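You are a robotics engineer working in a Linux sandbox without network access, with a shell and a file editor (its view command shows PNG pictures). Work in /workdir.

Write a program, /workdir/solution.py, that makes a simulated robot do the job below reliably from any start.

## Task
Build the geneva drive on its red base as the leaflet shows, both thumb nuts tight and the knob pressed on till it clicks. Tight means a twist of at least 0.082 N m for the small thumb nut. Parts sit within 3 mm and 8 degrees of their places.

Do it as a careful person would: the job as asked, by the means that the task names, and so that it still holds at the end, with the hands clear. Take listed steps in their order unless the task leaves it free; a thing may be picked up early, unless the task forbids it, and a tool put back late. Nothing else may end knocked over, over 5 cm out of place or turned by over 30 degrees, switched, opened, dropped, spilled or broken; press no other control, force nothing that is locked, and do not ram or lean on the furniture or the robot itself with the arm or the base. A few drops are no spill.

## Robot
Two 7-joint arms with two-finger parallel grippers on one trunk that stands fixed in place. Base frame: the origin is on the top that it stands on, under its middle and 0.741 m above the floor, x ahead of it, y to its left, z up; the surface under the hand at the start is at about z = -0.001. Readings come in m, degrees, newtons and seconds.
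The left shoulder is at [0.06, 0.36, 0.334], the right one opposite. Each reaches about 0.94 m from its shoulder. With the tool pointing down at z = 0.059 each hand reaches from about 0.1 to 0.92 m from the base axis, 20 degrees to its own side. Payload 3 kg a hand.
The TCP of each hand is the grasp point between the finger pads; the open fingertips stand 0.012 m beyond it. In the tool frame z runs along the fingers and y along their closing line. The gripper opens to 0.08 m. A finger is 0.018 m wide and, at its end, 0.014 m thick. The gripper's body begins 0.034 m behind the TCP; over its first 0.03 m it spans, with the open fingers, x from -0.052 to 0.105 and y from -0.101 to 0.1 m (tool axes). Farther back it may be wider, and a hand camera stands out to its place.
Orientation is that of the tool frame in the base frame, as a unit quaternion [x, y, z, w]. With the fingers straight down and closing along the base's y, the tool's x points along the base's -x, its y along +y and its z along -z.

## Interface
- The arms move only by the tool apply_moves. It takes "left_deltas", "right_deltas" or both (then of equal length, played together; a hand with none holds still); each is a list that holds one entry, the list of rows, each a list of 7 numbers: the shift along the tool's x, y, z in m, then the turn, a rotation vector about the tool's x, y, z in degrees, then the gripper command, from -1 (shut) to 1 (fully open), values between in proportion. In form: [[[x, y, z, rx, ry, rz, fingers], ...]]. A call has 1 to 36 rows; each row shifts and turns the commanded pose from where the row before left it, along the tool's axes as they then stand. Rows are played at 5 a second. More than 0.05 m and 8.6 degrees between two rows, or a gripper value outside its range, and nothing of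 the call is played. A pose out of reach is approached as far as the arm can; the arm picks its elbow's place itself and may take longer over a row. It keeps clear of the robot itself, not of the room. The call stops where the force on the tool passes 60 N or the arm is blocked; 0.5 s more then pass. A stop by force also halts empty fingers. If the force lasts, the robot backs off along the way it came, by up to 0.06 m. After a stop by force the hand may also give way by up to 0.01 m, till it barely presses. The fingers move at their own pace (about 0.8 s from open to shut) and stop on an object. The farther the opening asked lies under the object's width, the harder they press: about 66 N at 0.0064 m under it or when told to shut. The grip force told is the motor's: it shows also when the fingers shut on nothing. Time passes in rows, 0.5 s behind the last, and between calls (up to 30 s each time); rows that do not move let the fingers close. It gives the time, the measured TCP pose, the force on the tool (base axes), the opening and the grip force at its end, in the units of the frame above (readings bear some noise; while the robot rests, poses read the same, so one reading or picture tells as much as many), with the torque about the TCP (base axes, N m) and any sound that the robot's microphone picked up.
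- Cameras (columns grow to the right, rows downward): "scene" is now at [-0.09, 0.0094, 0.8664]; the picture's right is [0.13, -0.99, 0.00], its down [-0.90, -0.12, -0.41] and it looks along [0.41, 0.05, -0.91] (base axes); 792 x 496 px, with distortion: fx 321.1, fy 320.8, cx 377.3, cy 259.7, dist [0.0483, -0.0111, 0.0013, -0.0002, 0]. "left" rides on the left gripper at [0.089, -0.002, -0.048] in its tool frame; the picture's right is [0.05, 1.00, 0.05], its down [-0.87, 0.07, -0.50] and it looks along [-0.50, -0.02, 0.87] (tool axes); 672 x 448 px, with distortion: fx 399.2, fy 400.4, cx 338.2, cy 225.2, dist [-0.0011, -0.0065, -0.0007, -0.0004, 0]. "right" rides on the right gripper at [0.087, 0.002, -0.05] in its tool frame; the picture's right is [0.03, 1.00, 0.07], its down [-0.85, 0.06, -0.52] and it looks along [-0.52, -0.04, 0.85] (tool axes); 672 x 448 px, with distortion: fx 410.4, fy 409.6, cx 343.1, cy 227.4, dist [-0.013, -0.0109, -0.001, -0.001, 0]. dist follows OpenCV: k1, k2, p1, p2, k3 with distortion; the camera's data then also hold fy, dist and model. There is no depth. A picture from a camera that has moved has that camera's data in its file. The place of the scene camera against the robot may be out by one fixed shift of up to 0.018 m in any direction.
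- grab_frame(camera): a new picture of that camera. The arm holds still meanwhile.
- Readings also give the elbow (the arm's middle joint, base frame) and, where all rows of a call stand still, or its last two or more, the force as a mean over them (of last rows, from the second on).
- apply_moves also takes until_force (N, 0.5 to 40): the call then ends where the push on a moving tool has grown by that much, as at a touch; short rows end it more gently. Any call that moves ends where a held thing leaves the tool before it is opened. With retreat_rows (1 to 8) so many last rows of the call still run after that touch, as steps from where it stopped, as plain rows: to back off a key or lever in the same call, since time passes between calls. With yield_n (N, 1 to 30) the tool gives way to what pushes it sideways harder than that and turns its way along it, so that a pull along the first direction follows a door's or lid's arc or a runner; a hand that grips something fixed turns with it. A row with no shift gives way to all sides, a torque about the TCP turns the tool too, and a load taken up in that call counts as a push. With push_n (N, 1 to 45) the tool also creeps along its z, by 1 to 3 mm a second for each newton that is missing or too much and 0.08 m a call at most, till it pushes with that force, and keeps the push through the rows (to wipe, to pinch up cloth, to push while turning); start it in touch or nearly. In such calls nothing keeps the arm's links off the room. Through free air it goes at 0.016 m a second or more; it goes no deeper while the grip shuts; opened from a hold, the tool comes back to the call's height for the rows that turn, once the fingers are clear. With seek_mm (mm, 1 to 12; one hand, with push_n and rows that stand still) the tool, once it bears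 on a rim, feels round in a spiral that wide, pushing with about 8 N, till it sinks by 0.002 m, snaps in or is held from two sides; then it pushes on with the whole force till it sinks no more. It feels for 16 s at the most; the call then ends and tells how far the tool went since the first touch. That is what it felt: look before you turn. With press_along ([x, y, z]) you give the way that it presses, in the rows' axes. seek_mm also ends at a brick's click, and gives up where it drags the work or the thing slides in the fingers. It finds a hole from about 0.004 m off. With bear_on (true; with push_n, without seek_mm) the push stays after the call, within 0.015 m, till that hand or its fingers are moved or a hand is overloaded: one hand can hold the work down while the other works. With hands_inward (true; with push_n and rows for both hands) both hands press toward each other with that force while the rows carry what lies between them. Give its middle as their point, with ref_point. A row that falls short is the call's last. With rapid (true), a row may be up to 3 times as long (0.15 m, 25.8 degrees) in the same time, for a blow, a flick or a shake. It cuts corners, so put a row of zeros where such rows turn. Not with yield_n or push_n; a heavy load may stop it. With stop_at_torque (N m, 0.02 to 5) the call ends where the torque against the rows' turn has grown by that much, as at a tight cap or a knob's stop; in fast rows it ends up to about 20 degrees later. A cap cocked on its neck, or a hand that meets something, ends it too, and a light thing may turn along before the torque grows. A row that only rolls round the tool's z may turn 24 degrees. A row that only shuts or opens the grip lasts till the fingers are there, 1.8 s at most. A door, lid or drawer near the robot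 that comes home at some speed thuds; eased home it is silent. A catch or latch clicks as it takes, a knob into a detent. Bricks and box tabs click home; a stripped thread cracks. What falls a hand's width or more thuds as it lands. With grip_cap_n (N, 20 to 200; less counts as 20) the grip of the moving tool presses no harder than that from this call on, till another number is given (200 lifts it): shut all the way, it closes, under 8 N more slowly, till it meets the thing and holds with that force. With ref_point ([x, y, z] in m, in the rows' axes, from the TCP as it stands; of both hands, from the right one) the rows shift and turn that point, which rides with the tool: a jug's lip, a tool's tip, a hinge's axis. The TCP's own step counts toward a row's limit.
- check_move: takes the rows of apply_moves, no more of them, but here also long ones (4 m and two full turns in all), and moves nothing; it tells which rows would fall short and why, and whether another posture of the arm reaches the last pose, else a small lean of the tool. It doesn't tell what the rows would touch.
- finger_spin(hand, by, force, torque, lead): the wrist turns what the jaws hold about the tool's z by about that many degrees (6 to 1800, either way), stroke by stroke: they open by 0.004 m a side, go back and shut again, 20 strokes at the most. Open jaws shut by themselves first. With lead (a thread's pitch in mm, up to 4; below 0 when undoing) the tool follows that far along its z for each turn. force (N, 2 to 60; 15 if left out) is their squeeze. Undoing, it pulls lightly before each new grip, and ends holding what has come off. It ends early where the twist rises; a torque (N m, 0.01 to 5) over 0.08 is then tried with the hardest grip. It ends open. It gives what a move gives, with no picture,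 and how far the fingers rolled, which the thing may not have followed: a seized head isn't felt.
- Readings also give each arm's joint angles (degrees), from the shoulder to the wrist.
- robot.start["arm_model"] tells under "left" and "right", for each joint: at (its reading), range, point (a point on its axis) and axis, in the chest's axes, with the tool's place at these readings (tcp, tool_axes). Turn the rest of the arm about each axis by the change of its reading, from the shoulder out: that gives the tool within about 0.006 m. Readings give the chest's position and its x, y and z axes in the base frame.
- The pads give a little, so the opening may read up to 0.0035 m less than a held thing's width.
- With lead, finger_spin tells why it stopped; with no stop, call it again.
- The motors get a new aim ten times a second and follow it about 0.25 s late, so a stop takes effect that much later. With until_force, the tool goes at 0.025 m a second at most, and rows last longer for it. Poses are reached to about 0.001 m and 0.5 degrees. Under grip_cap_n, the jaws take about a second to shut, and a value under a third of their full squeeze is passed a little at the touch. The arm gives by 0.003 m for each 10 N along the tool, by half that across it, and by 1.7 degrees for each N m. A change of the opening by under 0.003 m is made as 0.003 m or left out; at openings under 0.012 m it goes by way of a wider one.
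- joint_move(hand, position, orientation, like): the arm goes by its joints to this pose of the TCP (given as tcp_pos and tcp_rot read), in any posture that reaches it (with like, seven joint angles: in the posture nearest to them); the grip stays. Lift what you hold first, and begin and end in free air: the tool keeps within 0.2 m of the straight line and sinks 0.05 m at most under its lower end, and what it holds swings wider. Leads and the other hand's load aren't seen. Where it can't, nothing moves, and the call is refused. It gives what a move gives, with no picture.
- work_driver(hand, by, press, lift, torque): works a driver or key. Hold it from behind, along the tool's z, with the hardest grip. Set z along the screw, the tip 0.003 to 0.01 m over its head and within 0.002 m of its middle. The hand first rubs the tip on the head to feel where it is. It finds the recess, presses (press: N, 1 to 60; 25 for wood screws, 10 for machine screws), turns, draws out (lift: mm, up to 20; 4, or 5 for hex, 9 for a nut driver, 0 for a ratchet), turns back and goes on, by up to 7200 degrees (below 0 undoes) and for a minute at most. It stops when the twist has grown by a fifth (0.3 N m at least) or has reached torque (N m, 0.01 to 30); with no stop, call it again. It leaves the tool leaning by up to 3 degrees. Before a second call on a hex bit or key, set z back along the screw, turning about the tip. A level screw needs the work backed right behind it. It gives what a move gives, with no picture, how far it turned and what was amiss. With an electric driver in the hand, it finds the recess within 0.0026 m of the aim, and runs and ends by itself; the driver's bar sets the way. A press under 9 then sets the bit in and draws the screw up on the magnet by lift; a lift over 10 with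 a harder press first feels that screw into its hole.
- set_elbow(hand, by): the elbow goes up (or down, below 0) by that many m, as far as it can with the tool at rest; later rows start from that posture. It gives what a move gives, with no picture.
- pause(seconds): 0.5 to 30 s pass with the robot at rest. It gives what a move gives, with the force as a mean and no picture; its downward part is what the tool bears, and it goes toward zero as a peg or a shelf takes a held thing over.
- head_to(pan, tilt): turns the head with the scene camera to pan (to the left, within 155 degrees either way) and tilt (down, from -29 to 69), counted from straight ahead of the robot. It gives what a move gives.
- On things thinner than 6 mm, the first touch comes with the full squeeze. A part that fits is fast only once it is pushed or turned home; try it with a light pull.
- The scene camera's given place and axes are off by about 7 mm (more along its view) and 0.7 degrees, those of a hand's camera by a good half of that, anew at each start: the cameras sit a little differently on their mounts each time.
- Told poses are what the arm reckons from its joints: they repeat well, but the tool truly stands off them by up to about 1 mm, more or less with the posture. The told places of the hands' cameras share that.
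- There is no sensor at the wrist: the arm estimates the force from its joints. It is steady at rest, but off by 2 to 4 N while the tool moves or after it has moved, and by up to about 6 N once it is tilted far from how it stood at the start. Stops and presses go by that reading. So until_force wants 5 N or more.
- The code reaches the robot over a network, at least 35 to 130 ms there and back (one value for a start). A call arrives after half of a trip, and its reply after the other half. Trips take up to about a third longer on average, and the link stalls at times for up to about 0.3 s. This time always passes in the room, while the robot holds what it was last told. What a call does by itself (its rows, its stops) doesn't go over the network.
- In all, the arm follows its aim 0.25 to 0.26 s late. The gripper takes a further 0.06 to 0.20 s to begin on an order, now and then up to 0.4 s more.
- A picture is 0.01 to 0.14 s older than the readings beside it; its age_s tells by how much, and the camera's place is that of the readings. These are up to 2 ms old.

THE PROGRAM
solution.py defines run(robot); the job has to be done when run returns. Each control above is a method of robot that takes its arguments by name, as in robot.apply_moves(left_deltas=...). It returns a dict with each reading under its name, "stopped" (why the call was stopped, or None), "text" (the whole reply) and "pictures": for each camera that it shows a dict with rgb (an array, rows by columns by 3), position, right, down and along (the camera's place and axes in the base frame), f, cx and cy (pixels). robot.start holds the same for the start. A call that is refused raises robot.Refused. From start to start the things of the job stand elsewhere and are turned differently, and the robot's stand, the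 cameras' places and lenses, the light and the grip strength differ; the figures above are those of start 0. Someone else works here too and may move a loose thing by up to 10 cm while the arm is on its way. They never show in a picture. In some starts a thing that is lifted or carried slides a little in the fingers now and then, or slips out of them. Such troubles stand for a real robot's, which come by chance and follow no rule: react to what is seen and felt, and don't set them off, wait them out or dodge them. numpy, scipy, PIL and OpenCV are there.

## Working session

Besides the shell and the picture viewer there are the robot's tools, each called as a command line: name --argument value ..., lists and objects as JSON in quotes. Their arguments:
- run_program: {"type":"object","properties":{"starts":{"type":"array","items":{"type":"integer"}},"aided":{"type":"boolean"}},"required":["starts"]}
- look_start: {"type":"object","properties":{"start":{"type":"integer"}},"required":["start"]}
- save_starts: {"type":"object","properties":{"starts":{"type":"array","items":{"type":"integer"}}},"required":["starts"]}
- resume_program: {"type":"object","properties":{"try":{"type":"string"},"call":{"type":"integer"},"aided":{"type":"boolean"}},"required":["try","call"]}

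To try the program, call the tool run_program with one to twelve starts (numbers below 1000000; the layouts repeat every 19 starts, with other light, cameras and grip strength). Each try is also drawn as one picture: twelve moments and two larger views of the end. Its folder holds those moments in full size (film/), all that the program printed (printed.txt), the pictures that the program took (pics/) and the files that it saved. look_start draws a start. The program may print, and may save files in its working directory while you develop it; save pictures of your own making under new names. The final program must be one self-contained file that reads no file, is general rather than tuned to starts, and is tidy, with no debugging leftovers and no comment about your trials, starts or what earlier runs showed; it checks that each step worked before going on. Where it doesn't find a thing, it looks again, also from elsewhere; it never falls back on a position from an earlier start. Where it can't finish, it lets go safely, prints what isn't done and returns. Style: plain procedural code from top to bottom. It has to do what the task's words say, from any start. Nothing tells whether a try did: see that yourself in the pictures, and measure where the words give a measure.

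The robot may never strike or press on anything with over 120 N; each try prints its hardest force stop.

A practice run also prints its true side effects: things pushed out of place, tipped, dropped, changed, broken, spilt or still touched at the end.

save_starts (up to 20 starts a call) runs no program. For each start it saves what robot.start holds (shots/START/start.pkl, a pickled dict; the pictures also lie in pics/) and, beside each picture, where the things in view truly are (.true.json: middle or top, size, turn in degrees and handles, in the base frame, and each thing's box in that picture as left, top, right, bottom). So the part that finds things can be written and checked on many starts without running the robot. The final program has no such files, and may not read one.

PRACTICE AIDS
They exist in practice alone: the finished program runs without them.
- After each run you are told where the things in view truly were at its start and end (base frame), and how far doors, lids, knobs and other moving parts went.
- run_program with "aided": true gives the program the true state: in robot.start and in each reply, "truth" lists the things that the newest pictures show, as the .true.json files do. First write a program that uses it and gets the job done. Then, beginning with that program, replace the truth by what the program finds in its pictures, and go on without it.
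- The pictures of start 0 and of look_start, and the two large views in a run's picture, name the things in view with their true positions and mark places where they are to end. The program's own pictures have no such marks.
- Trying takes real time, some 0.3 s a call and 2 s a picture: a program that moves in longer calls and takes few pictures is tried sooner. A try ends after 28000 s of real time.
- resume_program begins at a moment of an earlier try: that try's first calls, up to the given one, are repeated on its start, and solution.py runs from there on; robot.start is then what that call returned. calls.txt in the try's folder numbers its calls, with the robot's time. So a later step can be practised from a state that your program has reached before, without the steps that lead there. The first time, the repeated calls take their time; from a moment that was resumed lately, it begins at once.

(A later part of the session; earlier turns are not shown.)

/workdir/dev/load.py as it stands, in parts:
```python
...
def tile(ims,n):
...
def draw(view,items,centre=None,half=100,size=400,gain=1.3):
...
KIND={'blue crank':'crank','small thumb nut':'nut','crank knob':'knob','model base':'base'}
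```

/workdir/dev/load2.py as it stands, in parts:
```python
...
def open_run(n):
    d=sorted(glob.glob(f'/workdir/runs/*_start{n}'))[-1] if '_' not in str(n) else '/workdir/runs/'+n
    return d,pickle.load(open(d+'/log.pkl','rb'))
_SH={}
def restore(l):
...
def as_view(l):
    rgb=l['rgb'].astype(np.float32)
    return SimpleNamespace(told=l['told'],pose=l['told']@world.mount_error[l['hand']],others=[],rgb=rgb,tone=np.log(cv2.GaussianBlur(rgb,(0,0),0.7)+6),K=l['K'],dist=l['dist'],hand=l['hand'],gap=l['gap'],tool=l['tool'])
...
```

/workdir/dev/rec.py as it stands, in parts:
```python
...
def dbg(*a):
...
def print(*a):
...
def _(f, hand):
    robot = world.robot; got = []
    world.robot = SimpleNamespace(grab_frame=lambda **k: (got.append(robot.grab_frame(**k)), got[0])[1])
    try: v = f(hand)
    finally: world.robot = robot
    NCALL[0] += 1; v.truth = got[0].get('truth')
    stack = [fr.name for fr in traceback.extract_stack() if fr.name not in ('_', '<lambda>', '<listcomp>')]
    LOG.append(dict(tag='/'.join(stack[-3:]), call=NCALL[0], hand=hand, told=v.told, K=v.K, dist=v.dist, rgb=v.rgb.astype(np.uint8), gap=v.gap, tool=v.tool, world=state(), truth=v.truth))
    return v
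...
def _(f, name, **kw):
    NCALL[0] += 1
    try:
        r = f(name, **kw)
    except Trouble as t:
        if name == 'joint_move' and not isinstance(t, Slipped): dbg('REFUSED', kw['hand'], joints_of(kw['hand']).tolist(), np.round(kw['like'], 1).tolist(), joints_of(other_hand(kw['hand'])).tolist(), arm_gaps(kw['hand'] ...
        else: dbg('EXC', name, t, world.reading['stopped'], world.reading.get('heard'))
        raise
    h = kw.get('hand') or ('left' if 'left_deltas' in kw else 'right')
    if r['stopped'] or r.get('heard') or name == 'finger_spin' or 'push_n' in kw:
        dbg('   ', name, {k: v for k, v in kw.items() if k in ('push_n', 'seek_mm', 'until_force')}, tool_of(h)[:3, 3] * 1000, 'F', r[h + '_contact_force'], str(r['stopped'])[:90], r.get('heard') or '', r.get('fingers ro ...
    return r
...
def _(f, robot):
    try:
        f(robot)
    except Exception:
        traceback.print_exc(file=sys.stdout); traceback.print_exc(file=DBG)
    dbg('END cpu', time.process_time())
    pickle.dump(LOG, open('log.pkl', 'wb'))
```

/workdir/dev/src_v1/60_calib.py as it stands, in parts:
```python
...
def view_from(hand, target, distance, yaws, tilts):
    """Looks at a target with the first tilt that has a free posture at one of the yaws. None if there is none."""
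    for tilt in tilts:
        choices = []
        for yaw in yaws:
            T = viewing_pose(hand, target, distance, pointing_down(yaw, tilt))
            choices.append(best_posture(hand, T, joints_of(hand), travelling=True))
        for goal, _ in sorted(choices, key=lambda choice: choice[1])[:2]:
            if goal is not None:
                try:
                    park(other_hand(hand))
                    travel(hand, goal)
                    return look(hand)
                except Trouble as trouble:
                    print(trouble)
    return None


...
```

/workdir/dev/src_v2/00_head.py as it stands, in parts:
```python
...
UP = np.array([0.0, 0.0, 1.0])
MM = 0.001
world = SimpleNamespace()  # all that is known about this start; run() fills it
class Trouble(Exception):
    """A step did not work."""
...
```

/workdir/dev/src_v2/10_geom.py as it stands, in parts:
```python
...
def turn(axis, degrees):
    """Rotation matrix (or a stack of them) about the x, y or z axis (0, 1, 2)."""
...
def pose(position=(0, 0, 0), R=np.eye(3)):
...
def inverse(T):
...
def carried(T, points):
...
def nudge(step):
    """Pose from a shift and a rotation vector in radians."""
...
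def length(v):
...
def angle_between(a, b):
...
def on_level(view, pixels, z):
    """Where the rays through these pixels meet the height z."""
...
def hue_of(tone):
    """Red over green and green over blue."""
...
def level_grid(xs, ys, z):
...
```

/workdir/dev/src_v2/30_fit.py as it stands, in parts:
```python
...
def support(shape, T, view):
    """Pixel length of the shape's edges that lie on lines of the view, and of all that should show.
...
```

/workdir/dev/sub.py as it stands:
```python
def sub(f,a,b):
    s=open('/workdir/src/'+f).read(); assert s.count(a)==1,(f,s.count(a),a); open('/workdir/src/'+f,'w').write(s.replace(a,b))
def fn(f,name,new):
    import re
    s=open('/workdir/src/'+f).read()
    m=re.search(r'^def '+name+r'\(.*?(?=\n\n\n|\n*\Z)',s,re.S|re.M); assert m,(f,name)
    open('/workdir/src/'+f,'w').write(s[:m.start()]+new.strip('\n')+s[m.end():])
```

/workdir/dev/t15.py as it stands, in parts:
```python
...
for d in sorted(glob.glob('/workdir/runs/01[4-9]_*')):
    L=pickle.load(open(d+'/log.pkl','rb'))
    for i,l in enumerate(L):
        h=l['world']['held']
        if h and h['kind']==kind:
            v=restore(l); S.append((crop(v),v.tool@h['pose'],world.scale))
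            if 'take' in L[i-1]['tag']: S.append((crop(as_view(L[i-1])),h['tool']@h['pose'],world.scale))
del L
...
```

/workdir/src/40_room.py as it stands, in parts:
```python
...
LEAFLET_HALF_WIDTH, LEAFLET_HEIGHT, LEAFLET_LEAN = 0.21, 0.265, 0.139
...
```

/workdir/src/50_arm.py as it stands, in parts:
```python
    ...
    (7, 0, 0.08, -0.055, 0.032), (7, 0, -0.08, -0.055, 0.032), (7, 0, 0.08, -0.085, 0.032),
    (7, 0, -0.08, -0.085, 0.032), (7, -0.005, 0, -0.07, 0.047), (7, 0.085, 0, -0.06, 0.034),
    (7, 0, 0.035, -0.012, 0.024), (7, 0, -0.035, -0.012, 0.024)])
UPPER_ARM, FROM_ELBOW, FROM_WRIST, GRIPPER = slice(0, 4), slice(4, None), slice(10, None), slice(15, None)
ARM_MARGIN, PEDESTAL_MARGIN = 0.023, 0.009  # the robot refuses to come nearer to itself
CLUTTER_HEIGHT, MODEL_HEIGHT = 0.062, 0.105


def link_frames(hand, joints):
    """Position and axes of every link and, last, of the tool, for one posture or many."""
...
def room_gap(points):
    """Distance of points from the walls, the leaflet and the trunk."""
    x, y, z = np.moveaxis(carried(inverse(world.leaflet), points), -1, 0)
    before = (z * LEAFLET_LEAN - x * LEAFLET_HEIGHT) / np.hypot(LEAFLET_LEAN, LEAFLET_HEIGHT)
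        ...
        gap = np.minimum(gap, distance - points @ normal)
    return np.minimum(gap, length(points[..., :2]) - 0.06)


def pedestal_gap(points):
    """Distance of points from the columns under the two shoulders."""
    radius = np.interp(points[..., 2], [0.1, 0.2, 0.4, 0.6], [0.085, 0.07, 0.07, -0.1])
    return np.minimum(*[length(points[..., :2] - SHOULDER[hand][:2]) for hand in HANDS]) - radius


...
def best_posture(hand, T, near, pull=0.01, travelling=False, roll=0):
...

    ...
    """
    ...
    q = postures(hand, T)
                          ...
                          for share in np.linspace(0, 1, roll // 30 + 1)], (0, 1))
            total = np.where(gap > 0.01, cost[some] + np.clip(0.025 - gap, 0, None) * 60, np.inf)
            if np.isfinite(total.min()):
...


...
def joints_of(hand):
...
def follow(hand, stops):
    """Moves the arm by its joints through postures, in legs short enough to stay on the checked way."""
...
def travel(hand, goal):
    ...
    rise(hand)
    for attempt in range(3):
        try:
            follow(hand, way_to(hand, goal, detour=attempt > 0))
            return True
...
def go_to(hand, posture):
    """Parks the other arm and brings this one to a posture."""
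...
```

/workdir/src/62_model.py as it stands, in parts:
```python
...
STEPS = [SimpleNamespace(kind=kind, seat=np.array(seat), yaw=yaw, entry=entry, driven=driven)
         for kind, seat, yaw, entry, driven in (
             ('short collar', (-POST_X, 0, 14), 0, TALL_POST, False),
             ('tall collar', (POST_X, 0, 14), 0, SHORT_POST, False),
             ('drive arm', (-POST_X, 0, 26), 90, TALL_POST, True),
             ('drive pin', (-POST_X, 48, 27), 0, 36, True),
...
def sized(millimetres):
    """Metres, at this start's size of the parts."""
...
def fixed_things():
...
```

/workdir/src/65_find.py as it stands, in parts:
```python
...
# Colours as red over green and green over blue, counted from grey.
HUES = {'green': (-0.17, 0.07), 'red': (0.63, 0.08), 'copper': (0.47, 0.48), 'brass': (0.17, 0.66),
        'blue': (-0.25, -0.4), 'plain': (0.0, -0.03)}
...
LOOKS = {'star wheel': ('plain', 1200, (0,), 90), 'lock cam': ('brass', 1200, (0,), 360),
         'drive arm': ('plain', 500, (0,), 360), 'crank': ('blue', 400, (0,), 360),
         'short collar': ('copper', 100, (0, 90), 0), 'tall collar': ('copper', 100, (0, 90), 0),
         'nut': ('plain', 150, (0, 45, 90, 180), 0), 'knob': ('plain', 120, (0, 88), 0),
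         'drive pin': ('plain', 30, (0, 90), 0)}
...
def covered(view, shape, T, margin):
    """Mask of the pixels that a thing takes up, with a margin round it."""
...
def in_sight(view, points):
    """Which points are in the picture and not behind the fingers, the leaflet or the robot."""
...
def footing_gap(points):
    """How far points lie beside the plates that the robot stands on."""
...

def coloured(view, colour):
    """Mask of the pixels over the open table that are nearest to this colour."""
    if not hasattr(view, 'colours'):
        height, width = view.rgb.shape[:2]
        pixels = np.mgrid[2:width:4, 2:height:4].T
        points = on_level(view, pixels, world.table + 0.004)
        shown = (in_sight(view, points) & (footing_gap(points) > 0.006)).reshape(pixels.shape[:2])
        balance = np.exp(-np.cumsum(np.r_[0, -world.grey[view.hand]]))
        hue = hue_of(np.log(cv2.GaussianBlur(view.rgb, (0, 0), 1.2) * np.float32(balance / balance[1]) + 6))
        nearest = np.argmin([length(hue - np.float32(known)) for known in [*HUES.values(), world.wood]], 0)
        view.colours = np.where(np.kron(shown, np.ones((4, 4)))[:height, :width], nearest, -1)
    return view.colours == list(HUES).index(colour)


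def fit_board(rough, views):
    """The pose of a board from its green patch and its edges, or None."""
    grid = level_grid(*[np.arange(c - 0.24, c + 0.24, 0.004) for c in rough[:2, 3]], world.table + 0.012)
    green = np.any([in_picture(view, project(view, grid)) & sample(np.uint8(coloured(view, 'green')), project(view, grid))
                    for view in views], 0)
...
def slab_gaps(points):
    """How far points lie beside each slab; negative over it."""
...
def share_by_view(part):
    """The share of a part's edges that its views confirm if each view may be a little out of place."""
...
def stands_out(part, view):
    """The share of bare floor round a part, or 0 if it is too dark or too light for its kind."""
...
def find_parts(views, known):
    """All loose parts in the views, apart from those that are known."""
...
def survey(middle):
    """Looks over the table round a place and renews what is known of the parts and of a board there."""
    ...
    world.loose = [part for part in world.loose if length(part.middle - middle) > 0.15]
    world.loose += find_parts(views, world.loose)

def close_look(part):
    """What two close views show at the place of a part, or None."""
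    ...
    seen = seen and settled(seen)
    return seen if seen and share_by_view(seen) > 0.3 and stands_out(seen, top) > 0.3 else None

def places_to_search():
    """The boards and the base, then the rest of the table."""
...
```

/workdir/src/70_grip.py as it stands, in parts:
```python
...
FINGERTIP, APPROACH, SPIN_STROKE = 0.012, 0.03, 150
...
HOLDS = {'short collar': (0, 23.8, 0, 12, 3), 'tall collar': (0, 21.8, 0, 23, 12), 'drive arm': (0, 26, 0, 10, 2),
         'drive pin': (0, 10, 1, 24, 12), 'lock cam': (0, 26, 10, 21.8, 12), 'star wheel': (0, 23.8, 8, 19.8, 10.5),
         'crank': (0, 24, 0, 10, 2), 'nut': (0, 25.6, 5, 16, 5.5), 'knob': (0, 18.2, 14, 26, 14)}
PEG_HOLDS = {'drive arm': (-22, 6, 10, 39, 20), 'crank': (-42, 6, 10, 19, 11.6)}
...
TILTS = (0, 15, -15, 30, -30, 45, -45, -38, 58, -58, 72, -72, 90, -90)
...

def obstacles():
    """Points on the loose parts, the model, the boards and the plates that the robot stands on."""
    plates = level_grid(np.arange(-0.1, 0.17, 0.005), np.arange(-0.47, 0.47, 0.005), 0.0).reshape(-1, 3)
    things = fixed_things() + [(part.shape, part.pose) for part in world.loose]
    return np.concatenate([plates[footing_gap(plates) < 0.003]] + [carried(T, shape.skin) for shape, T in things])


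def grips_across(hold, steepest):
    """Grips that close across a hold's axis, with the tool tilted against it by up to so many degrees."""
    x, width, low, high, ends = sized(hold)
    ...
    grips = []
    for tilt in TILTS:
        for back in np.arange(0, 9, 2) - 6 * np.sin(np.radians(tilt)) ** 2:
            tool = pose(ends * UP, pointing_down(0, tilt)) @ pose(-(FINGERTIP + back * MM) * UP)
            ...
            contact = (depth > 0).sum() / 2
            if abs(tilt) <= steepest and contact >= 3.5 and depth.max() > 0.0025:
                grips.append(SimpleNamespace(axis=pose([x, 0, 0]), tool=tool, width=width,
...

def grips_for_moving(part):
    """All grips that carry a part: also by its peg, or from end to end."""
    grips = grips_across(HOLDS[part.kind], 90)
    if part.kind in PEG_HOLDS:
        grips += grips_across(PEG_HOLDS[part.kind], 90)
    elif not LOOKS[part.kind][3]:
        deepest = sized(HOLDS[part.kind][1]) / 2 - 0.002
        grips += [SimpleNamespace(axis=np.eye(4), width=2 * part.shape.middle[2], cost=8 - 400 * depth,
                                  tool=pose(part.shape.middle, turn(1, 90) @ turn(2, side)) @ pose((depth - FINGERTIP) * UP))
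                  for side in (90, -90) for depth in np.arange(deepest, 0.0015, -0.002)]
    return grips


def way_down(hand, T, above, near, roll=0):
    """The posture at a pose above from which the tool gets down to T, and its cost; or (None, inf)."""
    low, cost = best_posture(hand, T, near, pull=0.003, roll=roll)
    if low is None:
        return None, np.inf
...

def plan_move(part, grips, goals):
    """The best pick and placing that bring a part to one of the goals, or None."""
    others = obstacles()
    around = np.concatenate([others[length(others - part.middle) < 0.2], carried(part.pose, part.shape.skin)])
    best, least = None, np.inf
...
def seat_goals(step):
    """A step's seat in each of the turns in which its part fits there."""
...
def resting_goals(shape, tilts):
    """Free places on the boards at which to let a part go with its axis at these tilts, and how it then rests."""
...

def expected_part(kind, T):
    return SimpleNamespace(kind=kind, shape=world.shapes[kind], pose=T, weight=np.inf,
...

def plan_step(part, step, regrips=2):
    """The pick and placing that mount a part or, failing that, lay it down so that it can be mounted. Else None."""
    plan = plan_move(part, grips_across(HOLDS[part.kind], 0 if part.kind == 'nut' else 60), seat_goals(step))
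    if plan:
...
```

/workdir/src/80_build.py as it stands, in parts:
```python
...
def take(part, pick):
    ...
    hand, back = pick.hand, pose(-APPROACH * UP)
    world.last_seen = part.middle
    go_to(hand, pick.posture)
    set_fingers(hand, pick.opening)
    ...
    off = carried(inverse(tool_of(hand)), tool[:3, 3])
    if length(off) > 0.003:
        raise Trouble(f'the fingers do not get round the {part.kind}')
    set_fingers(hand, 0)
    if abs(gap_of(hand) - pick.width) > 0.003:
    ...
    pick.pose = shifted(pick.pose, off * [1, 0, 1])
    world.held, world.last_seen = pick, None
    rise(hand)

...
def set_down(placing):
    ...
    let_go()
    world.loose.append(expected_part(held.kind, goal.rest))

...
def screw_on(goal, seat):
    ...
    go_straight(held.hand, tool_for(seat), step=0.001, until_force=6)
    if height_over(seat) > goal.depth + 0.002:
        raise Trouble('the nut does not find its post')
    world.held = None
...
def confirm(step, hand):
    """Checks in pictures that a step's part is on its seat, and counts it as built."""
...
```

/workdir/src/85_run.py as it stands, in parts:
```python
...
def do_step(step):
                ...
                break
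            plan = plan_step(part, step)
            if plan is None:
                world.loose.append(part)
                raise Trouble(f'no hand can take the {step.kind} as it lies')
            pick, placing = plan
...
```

```bash
cd /workdir && grep -h "close knob" runs/015_start8[345]/debug.txt | awk 'NR<=2||NR==11||NR==12||NR==13' | cut -c1-170; grep -A12 "take knob" runs/015_start84/debug.txt | cut -c1-150| head -14; cat > dev/v5.py <<'P'
exec(open('/workdir/dev/load2.py').read())
def reclose(run,i,kind,m):
    d,L=open_run(run); a=restore(L[i-1]); b=restore(L[i]); vs=[a,b]; vo=view_of
    globals()['view_of']=lambda *x,**k: vs.pop(0)
    p=close_look(SimpleNamespace(kind=kind,middle=np.array(m)*MM)); globals()['view_of']=vo
    world.loose=[o for o in world.loose if length(o.middle-np.array(m)*MM)>0.015]
    return p,a,b
if __name__=='__main__':
  import re; ims=[]
  for run in ('015_start83','015_start85'):
    l=[l for l in open(f'runs/{run}/debug.txt') if 'close knob' in l][0]
    p,a,b=reclose(run,int(re.search(r'v(\d+)',l)[1]),'knob',eval(re.search(r'array\((.*?)\)',l)[1]))
    ims+=[draw(v,[(p.shape,p.pose)]+fixed_things()[-2:],p.middle,130,380,1.5) for v in (a,b)]
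    print(slab_gaps(carried(p.pose,p.shape.corners)).min(), slab_gaps(carried(p.pose,[[0,0,0],[0,0,.03]])).min(0))
  cv2.imwrite('dev/a.png',tile(ims,4))
P
python3 dev/v5.py
```

```text
[463 t1059 v127] close knob ('knob', array([ 225.3 , -297.42,    6.63]), 'lean', 88, 'share', 0.53, 0.62, 2)
[467 t1065 v129] close knob ('knob', array([ 225.18, -297.68,    6.64]), 'lean', 88, 'share', 0.6, 0.62, 2)
[346 t848 v79] close knob ('knob', array([ 363.95, -214.64,    5.91]), 'lean', 88, 'share', 0.45, 0.49, 2)
[370 t890 v83] close knob ('knob', array([366.19, 276.72,  17.08]), 'lean', 88, 'share', 0.37, 0.43, 2)
[295 t784 v68] close knob ('knob', array([ 502.4 , -254.08,    8.32]), 'lean', 88, 'share', 0.54, 0.57, 2)
[346 t848 v79] take knob left tilt 90 w 16.9 cost 12.3 [ 62.  37.   0. 102.  -2.  43. -23.]
[354 t866 v80]     take share 0.39 [0.27 0.64 0.03]
[358 t872 v80]    taken gap 16.2
[358 t872 v80] set_down [0.36 0.27 0.02] 90
[362 t877 v81]     held [0.48, 0.64] [ 0.67 -0.13 -0.61] [ 0.   -1.44  0.77] gap 16.2
[364 t882 v81]     apply_moves {'until_force': 7} [365.3 275.8  22.6] F [-0.9, -1.2, 0.4] stopped in row 9 (left hand): the force on the tool changed 
[370 t890 v83] close knob ('knob', array([366.19, 276.72,  17.08]), 'lean', 88, 'share', 0.37, 0.43, 2)
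[370 t890 v83] take knob left tilt -45 w 16.9 cost 6.0 [ -6.  10.   1. 151.  42.  56.  19.]
[374 t896 v84]     take share 0.52 [-0.08  1.08  0.02]
[378 t902 v84]    taken gap 15.299999999999999
[383 t911 v85]     held [0.6, 0.65] [-0.36 -0.55  0.02] [ 0.95 -0.04  0.86] gap 15.3
[383 t911 v85]     model 0.62 3007 [ 0.39 -0.4  -0.12] [ 0.03  0.03 -0.05] drive -1.3
[384 t914 v85]     lower to [ 272.62 -143.41   84.65]
[385 t917 v85]     lowered True [ 0.18 -0.59 -0.35]
0.009464389364214607 [0.034 0.014]
0.0037947957115478242 [0.013 0.021]
```

View /workdir/dev/a.png

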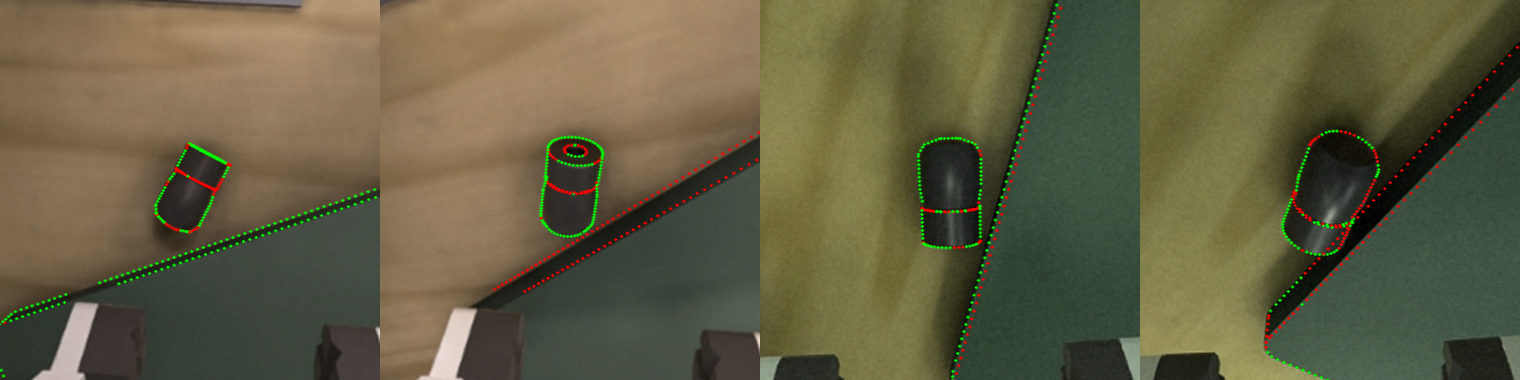

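```bash
cd /workdir && cat > dev/s1.py <<'P'
"""in-hand estimate vs truth, and nut landings"""
exec(open('/workdir/dev/load2.py').read())
import re
TRUE={v:k for k,v in KIND.items()}
num=lambda s:np.array([float(x) for x in s.split()])
for d in sorted(glob.glob(f'runs/{sys.argv[1]}_start*')):
    if not glob.glob(d+'/log.pkl'): continue
    _,L=open_run(d[5:]); lines=open(d+'/debug.txt').read().split('\n')
    for k,l in enumerate(lines):
        m=re.match(r'\[\d+ t\d+ v(\d+)\] +held \[(.*?)\] \[(.*?)\] \[(.*?)\]',l)
        if m:
            e=L[int(m[1])]; h=e['world']['held']; restore(e); P=pose(0.006*UP)
            T0=e['tool']@h['pose']; T1=e['tool']@P@nudge(np.r_[num(m[3])*MM,np.radians(num(m[4]))])@inverse(P)@h['pose']
            c0,c1=(carried(T,world.held.shape.middle) for T in (T0,T1))
            t=min([t for t in e['truth'] or [] if t['name']==TRUE.get(h['kind'],h['kind'])],key=lambda t:length(t['centre']-c0),default=None)
            if t is None: continue
            e0,e1=((t['centre']-c)@e['tool'][:3,:3]*1000 for c in (c0,c1)); tl=[round(angle_between(T[:3,2],UP)) for T in (T0,T1)]; tt=min(t['tilt'],180-t['tilt'])
            if max(length(e0),length(e1))>2.2 or abs(tt-min(tl[1],180-tl[1]))>2.5: print(d[-3:],m[1],e['hand'][0],h['kind'],m[2],'err nominal',e0.round(1),'fitted',e1.round(1),'tilt',tl,t['tilt'])
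    out=[]
    for k,l in enumerate(lines):
        if 'screw to' in l:
            z=num(re.search(r'to \[(.*?)\]',l)[1])[2]; zs=[]
            for n in lines[k+1:k+9]:
                if 'apply_moves' in n or 'finger_spin' in n: zs.append(round(num(re.search(r'} \[(.*?)\]',n)[1])[2]-z,1))
                else: break
            out.append(np.array(zs).tolist())
    print('   nuts',d[-3:],out)
P
python3 dev/s1.py 015
```

```text
t76 68 l nut 0.2, 0.55 err nominal [ 0.  -0.4  2.6] fitted [-0.1 -0.4 -0.1] tilt [0, 2] 0
   nuts t76 [[11.9], [9.3, 5.2, 3.2, 1.0], [11.0, 6.8, 2.8, -0.1]]
   nuts t77 [[8.5, 5.2, 3.5], [7.5, 4.2, 0.7]]
t78 21 r short collar 0.41, 0.67 err nominal [-0.3  0.6 -0.5] fitted [ 1.9  0.6 -1.2] tilt [0, 2] 0
t78 72 l nut 0.08, 0.47 err nominal [ 1.6 -1.2  2.2] fitted [ 1.  -1.2 -0.6] tilt [0, 1] 1
   nuts t78 [[9.5, 4.3, 1.4, 0.7], [9.4, 5.4, 1.8, 0.3]]
   nuts t79 [[8.8, 5.8, 4.5, 4.8], [8.5, 6.3, 5.6, 5.4]]
t81 49 r lock cam 0.14, 0.71 err nominal [ 0.5 -0.   5.2] fitted [ 0.4  0.2 -0.1] tilt [0, 1] 0
   nuts t81 [[9.7, 6.0, 3.3, 1.3], [8.6, 3.4, -0.4, -2.5]]
   nuts t82 [[9.0, 5.8, 4.0, 1.8], [9.7, 6.9, 5.7, 4.4]]
   nuts t83 [[9.1, 5.3, 2.8, 1.3], [8.3, 5.6, 2.4, 0.8]]
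t84 81 l knob 0.48, 0.64 err nominal [-0.6 -0.7  1.2] fitted [-1.3 -0.6  1.7] tilt [90, 92] 91
   nuts t84 [[7.2, 3.6, 0.8, -0.2], [6.7, 3.7, 0.8, -0.1]]
   nuts t85 [[9.3, 5.4, 1.4, 0.1], [9.0, 4.0, 1.0, 0.3]]
```

```bash
cd /workdir && python3 - <<'P'
exec(open('dev/sub.py').read())
# arm
sub('50_arm.py',"(7, -0.005, 0, -0.07, 0.047)","(7, -0.015, 0, -0.07, 0.047)")
sub('50_arm.py',"ARM_MARGIN, PEDESTAL_MARGIN = 0.023, 0.009","ARM_MARGIN, PEDESTAL_MARGIN = 0.029, 0.01")
sub('50_arm.py',"CLUTTER_HEIGHT, MODEL_HEIGHT = 0.062, 0.105\n","CLUTTER_HEIGHT, MODEL_HEIGHT = 0.062, 0.105\nCEILING = 0.88  # with the wrist higher than this the robot may swing the elbow anywhere\n")
sub('50_arm.py',"[0.1, 0.2, 0.4, 0.6]","[0.13, 0.22, 0.4, 0.6]")
sub('50_arm.py','''the leaflet and the trunk."""''','''the leaflet, the trunk and the ceiling."""''')
sub('50_arm.py',"    return np.minimum(gap, length(points[..., :2]) - 0.06)","    return np.min([gap, length(points[..., :2]) - 0.06, CEILING - points[..., 2]], 0)")
sub('50_arm.py',"np.clip(0.025 - gap, 0, None) * 60","np.clip(0.025 - gap, 0, None) * 130")
sub('50_arm.py',"    for attempt in range(3):\n        try:\n            follow(","    for attempt in range(4):\n        try:\n            follow(")
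# colours
sub('65_find.py',"""HUES = {'green': (-0.17, 0.07), 'red': (0.63, 0.08), 'copper': (0.47, 0.48), 'brass': (0.17, 0.66),""","""HUES = {'green': (-0.17, 0.07), 'red': (0.63, 0.08), 'copper': (0.49, 0.42), 'brass': (0.17, 0.66),""")
fn('65_find.py','coloured','''
def coloured(view, colour):
    """Mask of the pixels over the open table that are nearest to this colour. Only the base counts as red."""
    names = list(HUES)
    if not hasattr(view, 'colours'):
        height, width = view.rgb.shape[:2]
        pixels = np.mgrid[2:width:4, 2:height:4].T
        points = on_level(view, pixels, world.table + 0.004)
        shown = in_sight(view, points) & (footing_gap(points) > 0.006) & (points[:, 0] > -0.05)
        shown = (shown & (length(points - view.pose[:3, 3]) < 0.5)).reshape(pixels.shape[:2])
        balance = np.exp(-np.cumsum(np.r_[0, -world.grey[view.hand]]))
        hue = hue_of(np.log(cv2.GaussianBlur(view.rgb, (0, 0), 1.2) * np.float32(balance / balance[1]) + 6))
        nearest = np.argmin([length(hue - np.float32(known)) for known in [*HUES.values(), world.wood]], 0)
        on_base = covered(view, world.shapes['base'], world.base, 0.003)
        nearest[(nearest == names.index('red')) & ~on_base] = names.index('copper')
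        view.colours = np.int8(np.where(np.kron(shown, np.ones((4, 4)))[:height, :width], nearest, -1))
    return view.colours == names.index(colour)
''')
sub('65_find.py',"    world.loose += find_parts(views, world.loose)","    world.loose += [noted(part.kind, part.pose, part.weight) for part in find_parts(views, world.loose)]")
sub('65_find.py',"""    return seen if seen and share_by_view(seen) > 0.3 and stands_out(seen, top) > 0.3 else None""",
"""    if seen and share_by_view(seen) > 0.3 and stands_out(seen, top) > 0.3:
        return noted(seen.kind, seen.pose, seen.weight)
    return None""")
fn('65_find.py','as_part','''
def noted(kind, T, weight=np.inf):
    """A loose part at T, with the weight of the evidence for it."""
    shape = world.shapes[kind]
    return SimpleNamespace(kind=kind, shape=shape, pose=T, middle=carried(T, shape.middle), weight=weight)


def as_part(kind, T, views):
    """A part at T with its views and the share of its edges that they confirm."""
    confirmed, expected = sum(support(world.shapes[kind], T, view) for view in views)
    part = noted(kind, T, confirmed - 0.25 * expected)
    part.views, part.share = views, confirmed / (expected + 10)
    return part
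''')
s=open('src/70_grip.py').read(); i=s.index('def expected_part'); j=s.index('def plan_step'); open('src/70_grip.py','w').write((s[:i]+s[j:]).replace('expected_part','noted'))
sub('80_build.py','expected_part','noted')
# grips
fn('70_grip.py','grips_for_moving','''
def grips_for_moving(part):
    """All grips that carry a part: also by its peg, by one end or from end to end."""
    grips = grips_across(HOLDS[part.kind], TILTS)
    if part.kind in PEG_HOLDS:
        grips += grips_across(PEG_HOLDS[part.kind], TILTS)
    elif not LOOKS[part.kind][3]:
        width, height = HOLDS[part.kind][1], 2 * part.shape.middle[2] / sized(1)
        if part.kind != 'nut':
            for z in (-3.5, 2, height - 2, height + 2):
                grips += grips_across((0, width, 0, HOLDS[part.kind][3], z), (58, -58, 72, -72, 90, -90))
        grips += [SimpleNamespace(axis=np.eye(4), width=sized(height), cost=8 - 400 * depth + 500 * abs(aside),
                                  tool=pose(part.shape.middle, turn(1, 90) @ turn(2, side)) @ pose([aside, 0, depth - FINGERTIP]))
                  for side in (90, -90) for aside in (0, 0.0035, -0.0035, 0.007, -0.007)
                  for depth in np.arange(sized(width) / 2 - 0.002, 0.0015, -0.0025)]
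    return grips
''')
sub('70_grip.py','''def grips_across(hold, steepest):
    """Grips that close across a hold's axis, with the tool tilted against it by up to so many degrees."""''','''def grips_across(hold, tilts):
    """Grips that close across a hold's axis, with the tool at these tilts against it."""''')
sub('70_grip.py',"    for tilt in TILTS:\n        for back","    for tilt in tilts:\n        for back")
sub('70_grip.py',"if abs(tilt) <= steepest and contact","if contact")
sub('70_grip.py',"    plan = plan_move(part, grips_across(HOLDS[part.kind], 0 if part.kind == 'nut' else 60), seat_goals(step))",
"    tilts = [tilt for tilt in TILTS if abs(tilt) <= (0 if part.kind == 'nut' else 60)]\n    plan = plan_move(part, grips_across(HOLDS[part.kind], tilts), seat_goals(step))")
sub('70_grip.py','''"""Points on the loose parts, the model, the boards and the plates that the robot stands on."""''','''"""Points on the loose parts, the model, the boards, the leaflet and the plates that the robot stands on."""''')
sub('70_grip.py',"    return np.concatenate([plates[footing_gap(plates) < 0.003]] + [",
"""    sheet = level_grid(np.linspace(0, 0.5, 20), np.linspace(-1, 1, 50), 0).reshape(-1, 3)[:, [0, 1, 0]]
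    sheet = carried(world.leaflet, sheet * [LEAFLET_LEAN, LEAFLET_HALF_WIDTH, LEAFLET_HEIGHT])
    return np.concatenate([plates[footing_gap(plates) < 0.003], sheet] + [""")
# take
sub('80_build.py',"""    if length(off) > 0.003:
""","""    if length(off) > 0.003:
        world.failed_postures[hand].append(joints_of(hand))
""")
sub('80_build.py',"""    world.last_seen = part.middle
    go_to(hand, pick.posture)""","""    go_to(hand, pick.posture)""")
sub('80_build.py',"    world.held, world.last_seen = pick, None\n","    world.held = pick\n    forget(part)\n")
sub('80_build.py',"goal.depth + 0.002:\n        raise Trouble('the nut does","goal.depth + 0.004:\n        raise Trouble('the nut does")
fn('65_find.py','locate','''
def forget(part):
    world.loose = [other for other in world.loose if other is not part]


def locate(kind):
    """A loose part of this kind, with its pose measured from close by; None if there is none on the whole table."""
    places, empty = places_to_search(), []
    for _ in range(40):
        known = [part for part in world.loose
                 if part.kind == kind and sum(length(part.middle - spot) < 0.01 for spot in empty) < 2]
        if world.last_seen is not None:
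            survey(world.last_seen)
            world.last_seen = None
        elif known:
            part = max(known, key=lambda part: part.weight)
            seen = close_look(part)
            forget(part)
            world.loose += [seen] if seen else []
            if seen and seen.kind == kind:
                return seen
            empty.append(part.middle)
            world.last_seen = None if seen else part.middle
        elif places:
            survey(places.pop(0))
    return None
''')
sub('85_run.py',"                world.loose.append(part)\n","")
sub('70_grip.py',"def obstacles():","def obstacles(apart_from=None):")
sub('70_grip.py',"    things = fixed_things() + [(part.shape, part.pose) for part in world.loose]","    things = fixed_things() + [(part.shape, part.pose) for part in world.loose if part is not apart_from]")
sub('70_grip.py','''def plan_move(part, grips, goals):
    """The best pick and placing that bring a part to one of the goals, or None."""
    others = obstacles()
''','''def plan_move(part, grips, goals, others):
    """The best pick and placing that bring a part to one of the goals, clear of other things' points; or None."""
''')
fn('70_grip.py','plan_step','''
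def plan_step(part, step, others, regrips=2):
    """The pick and placing that mount a part or, failing that, lay it down so that it can be mounted. Else None."""
    upright = [tilt for tilt in TILTS if abs(tilt) <= (0 if part.kind == 'nut' else 60)]
    plan = plan_move(part, grips_across(HOLDS[part.kind], upright), seat_goals(step), others)
    if plan:
        return plan
    is_round = not LOOKS[part.kind][3]
    for more, tilts in enumerate([(0, 15, -15), (90, -90)][:min(regrips, 1 + is_round)]):
        goals = resting_goals(part.shape, tilts)
        while goals:
            plan = plan_move(part, grips_for_moving(part), goals, others)
            if plan is None:
                break
            rest = plan[1].goal.rest
            if plan_step(noted(part.kind, rest), step, others, more):
                return plan
            goals = [goal for goal in goals if np.abs(goal.rest - rest)[:, 2 * is_round:].max() > 0.02]
    return None
''')
sub('85_run.py',"plan_step(part, step)","plan_step(part, step, obstacles(part))")
s=open('dev/rec.py').read()
s=s.replace("rgb=v.rgb.astype(np.uint8), ","")
s=s.replace("""    if r['stopped'] or r.get('heard')""","""    if 'out of reach' in r['text']: dbg('    SHORT', [l for l in r['text'].split('\\n') if 'out of reach' in l][0][-130:], joints_of(h).tolist())
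    if name == 'joint_move' and length(link_frames(h, joints_of(h))[3][0] - link_frames(h, kw['like'])[3][0]) > 0.025: dbg('    SWIVEL', h, joints_of(h).tolist(), np.round(kw['like']).tolist())
    if r['stopped'] or r.get('heard')""")
s=s.replace("str(r['stopped'])[:90]","str(r['stopped']).replace('the force on the tool changed by as much as was asked; the commanded pose is now the measured one', 'touch')[:90]")
s=s.replace("dbg('END cpu', time.process_time())","dbg('END cpu', time.process_time(), 'MB', __import__('resource').getrusage(0).ru_maxrss // 1024, [l for l in world.reading['text'].split('\\n') if 'hardest' in l])")
open('dev/rec.py','w').write(s)
s=open('dev/load2.py').read().replace('expected_part','noted')
s=s.replace("    return d,pickle.load(open(d+'/log.pkl','rb'))","""    L=pickle.load(open(d+'/log.pkl','rb'))
    if L and 'rgb' not in L[0]:
        pics=[p for p in sorted(glob.glob(d+'/pics/*t.png'),key=lambda p:int(p.split('/')[-1].split('_')[0])) if '/000_' not in p]
        assert len(pics)==len(L),(len(pics),len(L))
        for l,p in zip(L,pics): l['path']=p
    return d,L""").replace("rgb=l['rgb'].astype(np.float32)","rgb=(l['rgb'] if 'rgb' in l else cv2.imread(l['path'])[:,:,::-1]).astype(np.float32)")
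open('dev/load2.py','w').write(s)
P
ls runs/015_start77/pics/*t.png | wc -l; grep END runs/015_start77/debug.txt;  ls runs/015_start83/pics/*t.png | wc -l; grep END runs/015_start83/debug.txt
cat > dev/t22.py <<'P'
__name__='x'; exec(open('/workdir/dev/v5.py').read())
import re
for a in sys.argv[1:]:
    run,kind=a.split(':'); kind=kind.replace('_',' ')
    l=[l for l in open(f'runs/{run}/debug.txt') if 'close '+kind+' (' in l][0]
    part,a,b=reclose(run,int(re.search(r'v(\d+)',l)[1]),kind,eval(re.search(r'array\((.*?)\)',l)[1])); step=STEPS[len(world.built)]
    for i in range(4):
        t0=time.time(); plan=plan_step(part,step,obstacles())
        if plan is None: print(run,'NO PLAN',round(time.time()-t0,1)); break
        pk,pl=plan; G=inverse(pk.pose); tilt=np.degrees(np.arctan2(G[2,0],-G[2,2]))
        print(run,kind,pk.hand,'tilt',round(tilt),'tcp in part',G[:3,3]*1000,'costs',round(pk.cost,1),round(pl.cost,1),'w',round(pk.width*1000),round((pk.opening-pk.width)*1000),'t',round(time.time()-t0,1))
        if pl.goal.rest is None: break
        part=noted(part.kind,pl.goal.rest)
P
python3 dev/t22.py 015_start83:knob 015_start85:knob 015_start84:knob 015_start77:lock_cam
```

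```text
78
[350 t815 v75] END cpu 44.760317166
148
[514 t1127 v145] END cpu 118.186659032
015_start83 knob left tilt -58 tcp in part [-9.909 -0.     8.159] costs 7.9 0.4 w 18 7 t 1.2
015_start83 knob left tilt 58 tcp in part [ 8.213  0.    18.903] costs 6.1 0.6 w 18 12 t 0.1
015_start85 knob right tilt 102 tcp in part [-9.262  3.5   16.248] costs 10.3 0.2 w 32 7 t 1.7
015_start85 knob right tilt -45 tcp in part [-9.192  0.    24.158] costs 6.1 0.7 w 19 12 t 0.2
015_start84 knob left tilt 90 tcp in part [ 6.     0.    13.003] costs 12.6 0.7 w 17 5 t 2.1
015_start84 knob left tilt -45 tcp in part [-10.607   0.     23.61 ] costs 6.8 0.7 w 17 12 t 0.2
015_start77 lock cam right tilt -30 tcp in part [-8.239 -0.43  27.076] costs 13.6 1.2 w 28 5 t 4.5
015_start77 lock cam left tilt 0 tcp in part [-0.    -0.    24.787] costs 1.4 0.6 w 28 12 t 0.1
```

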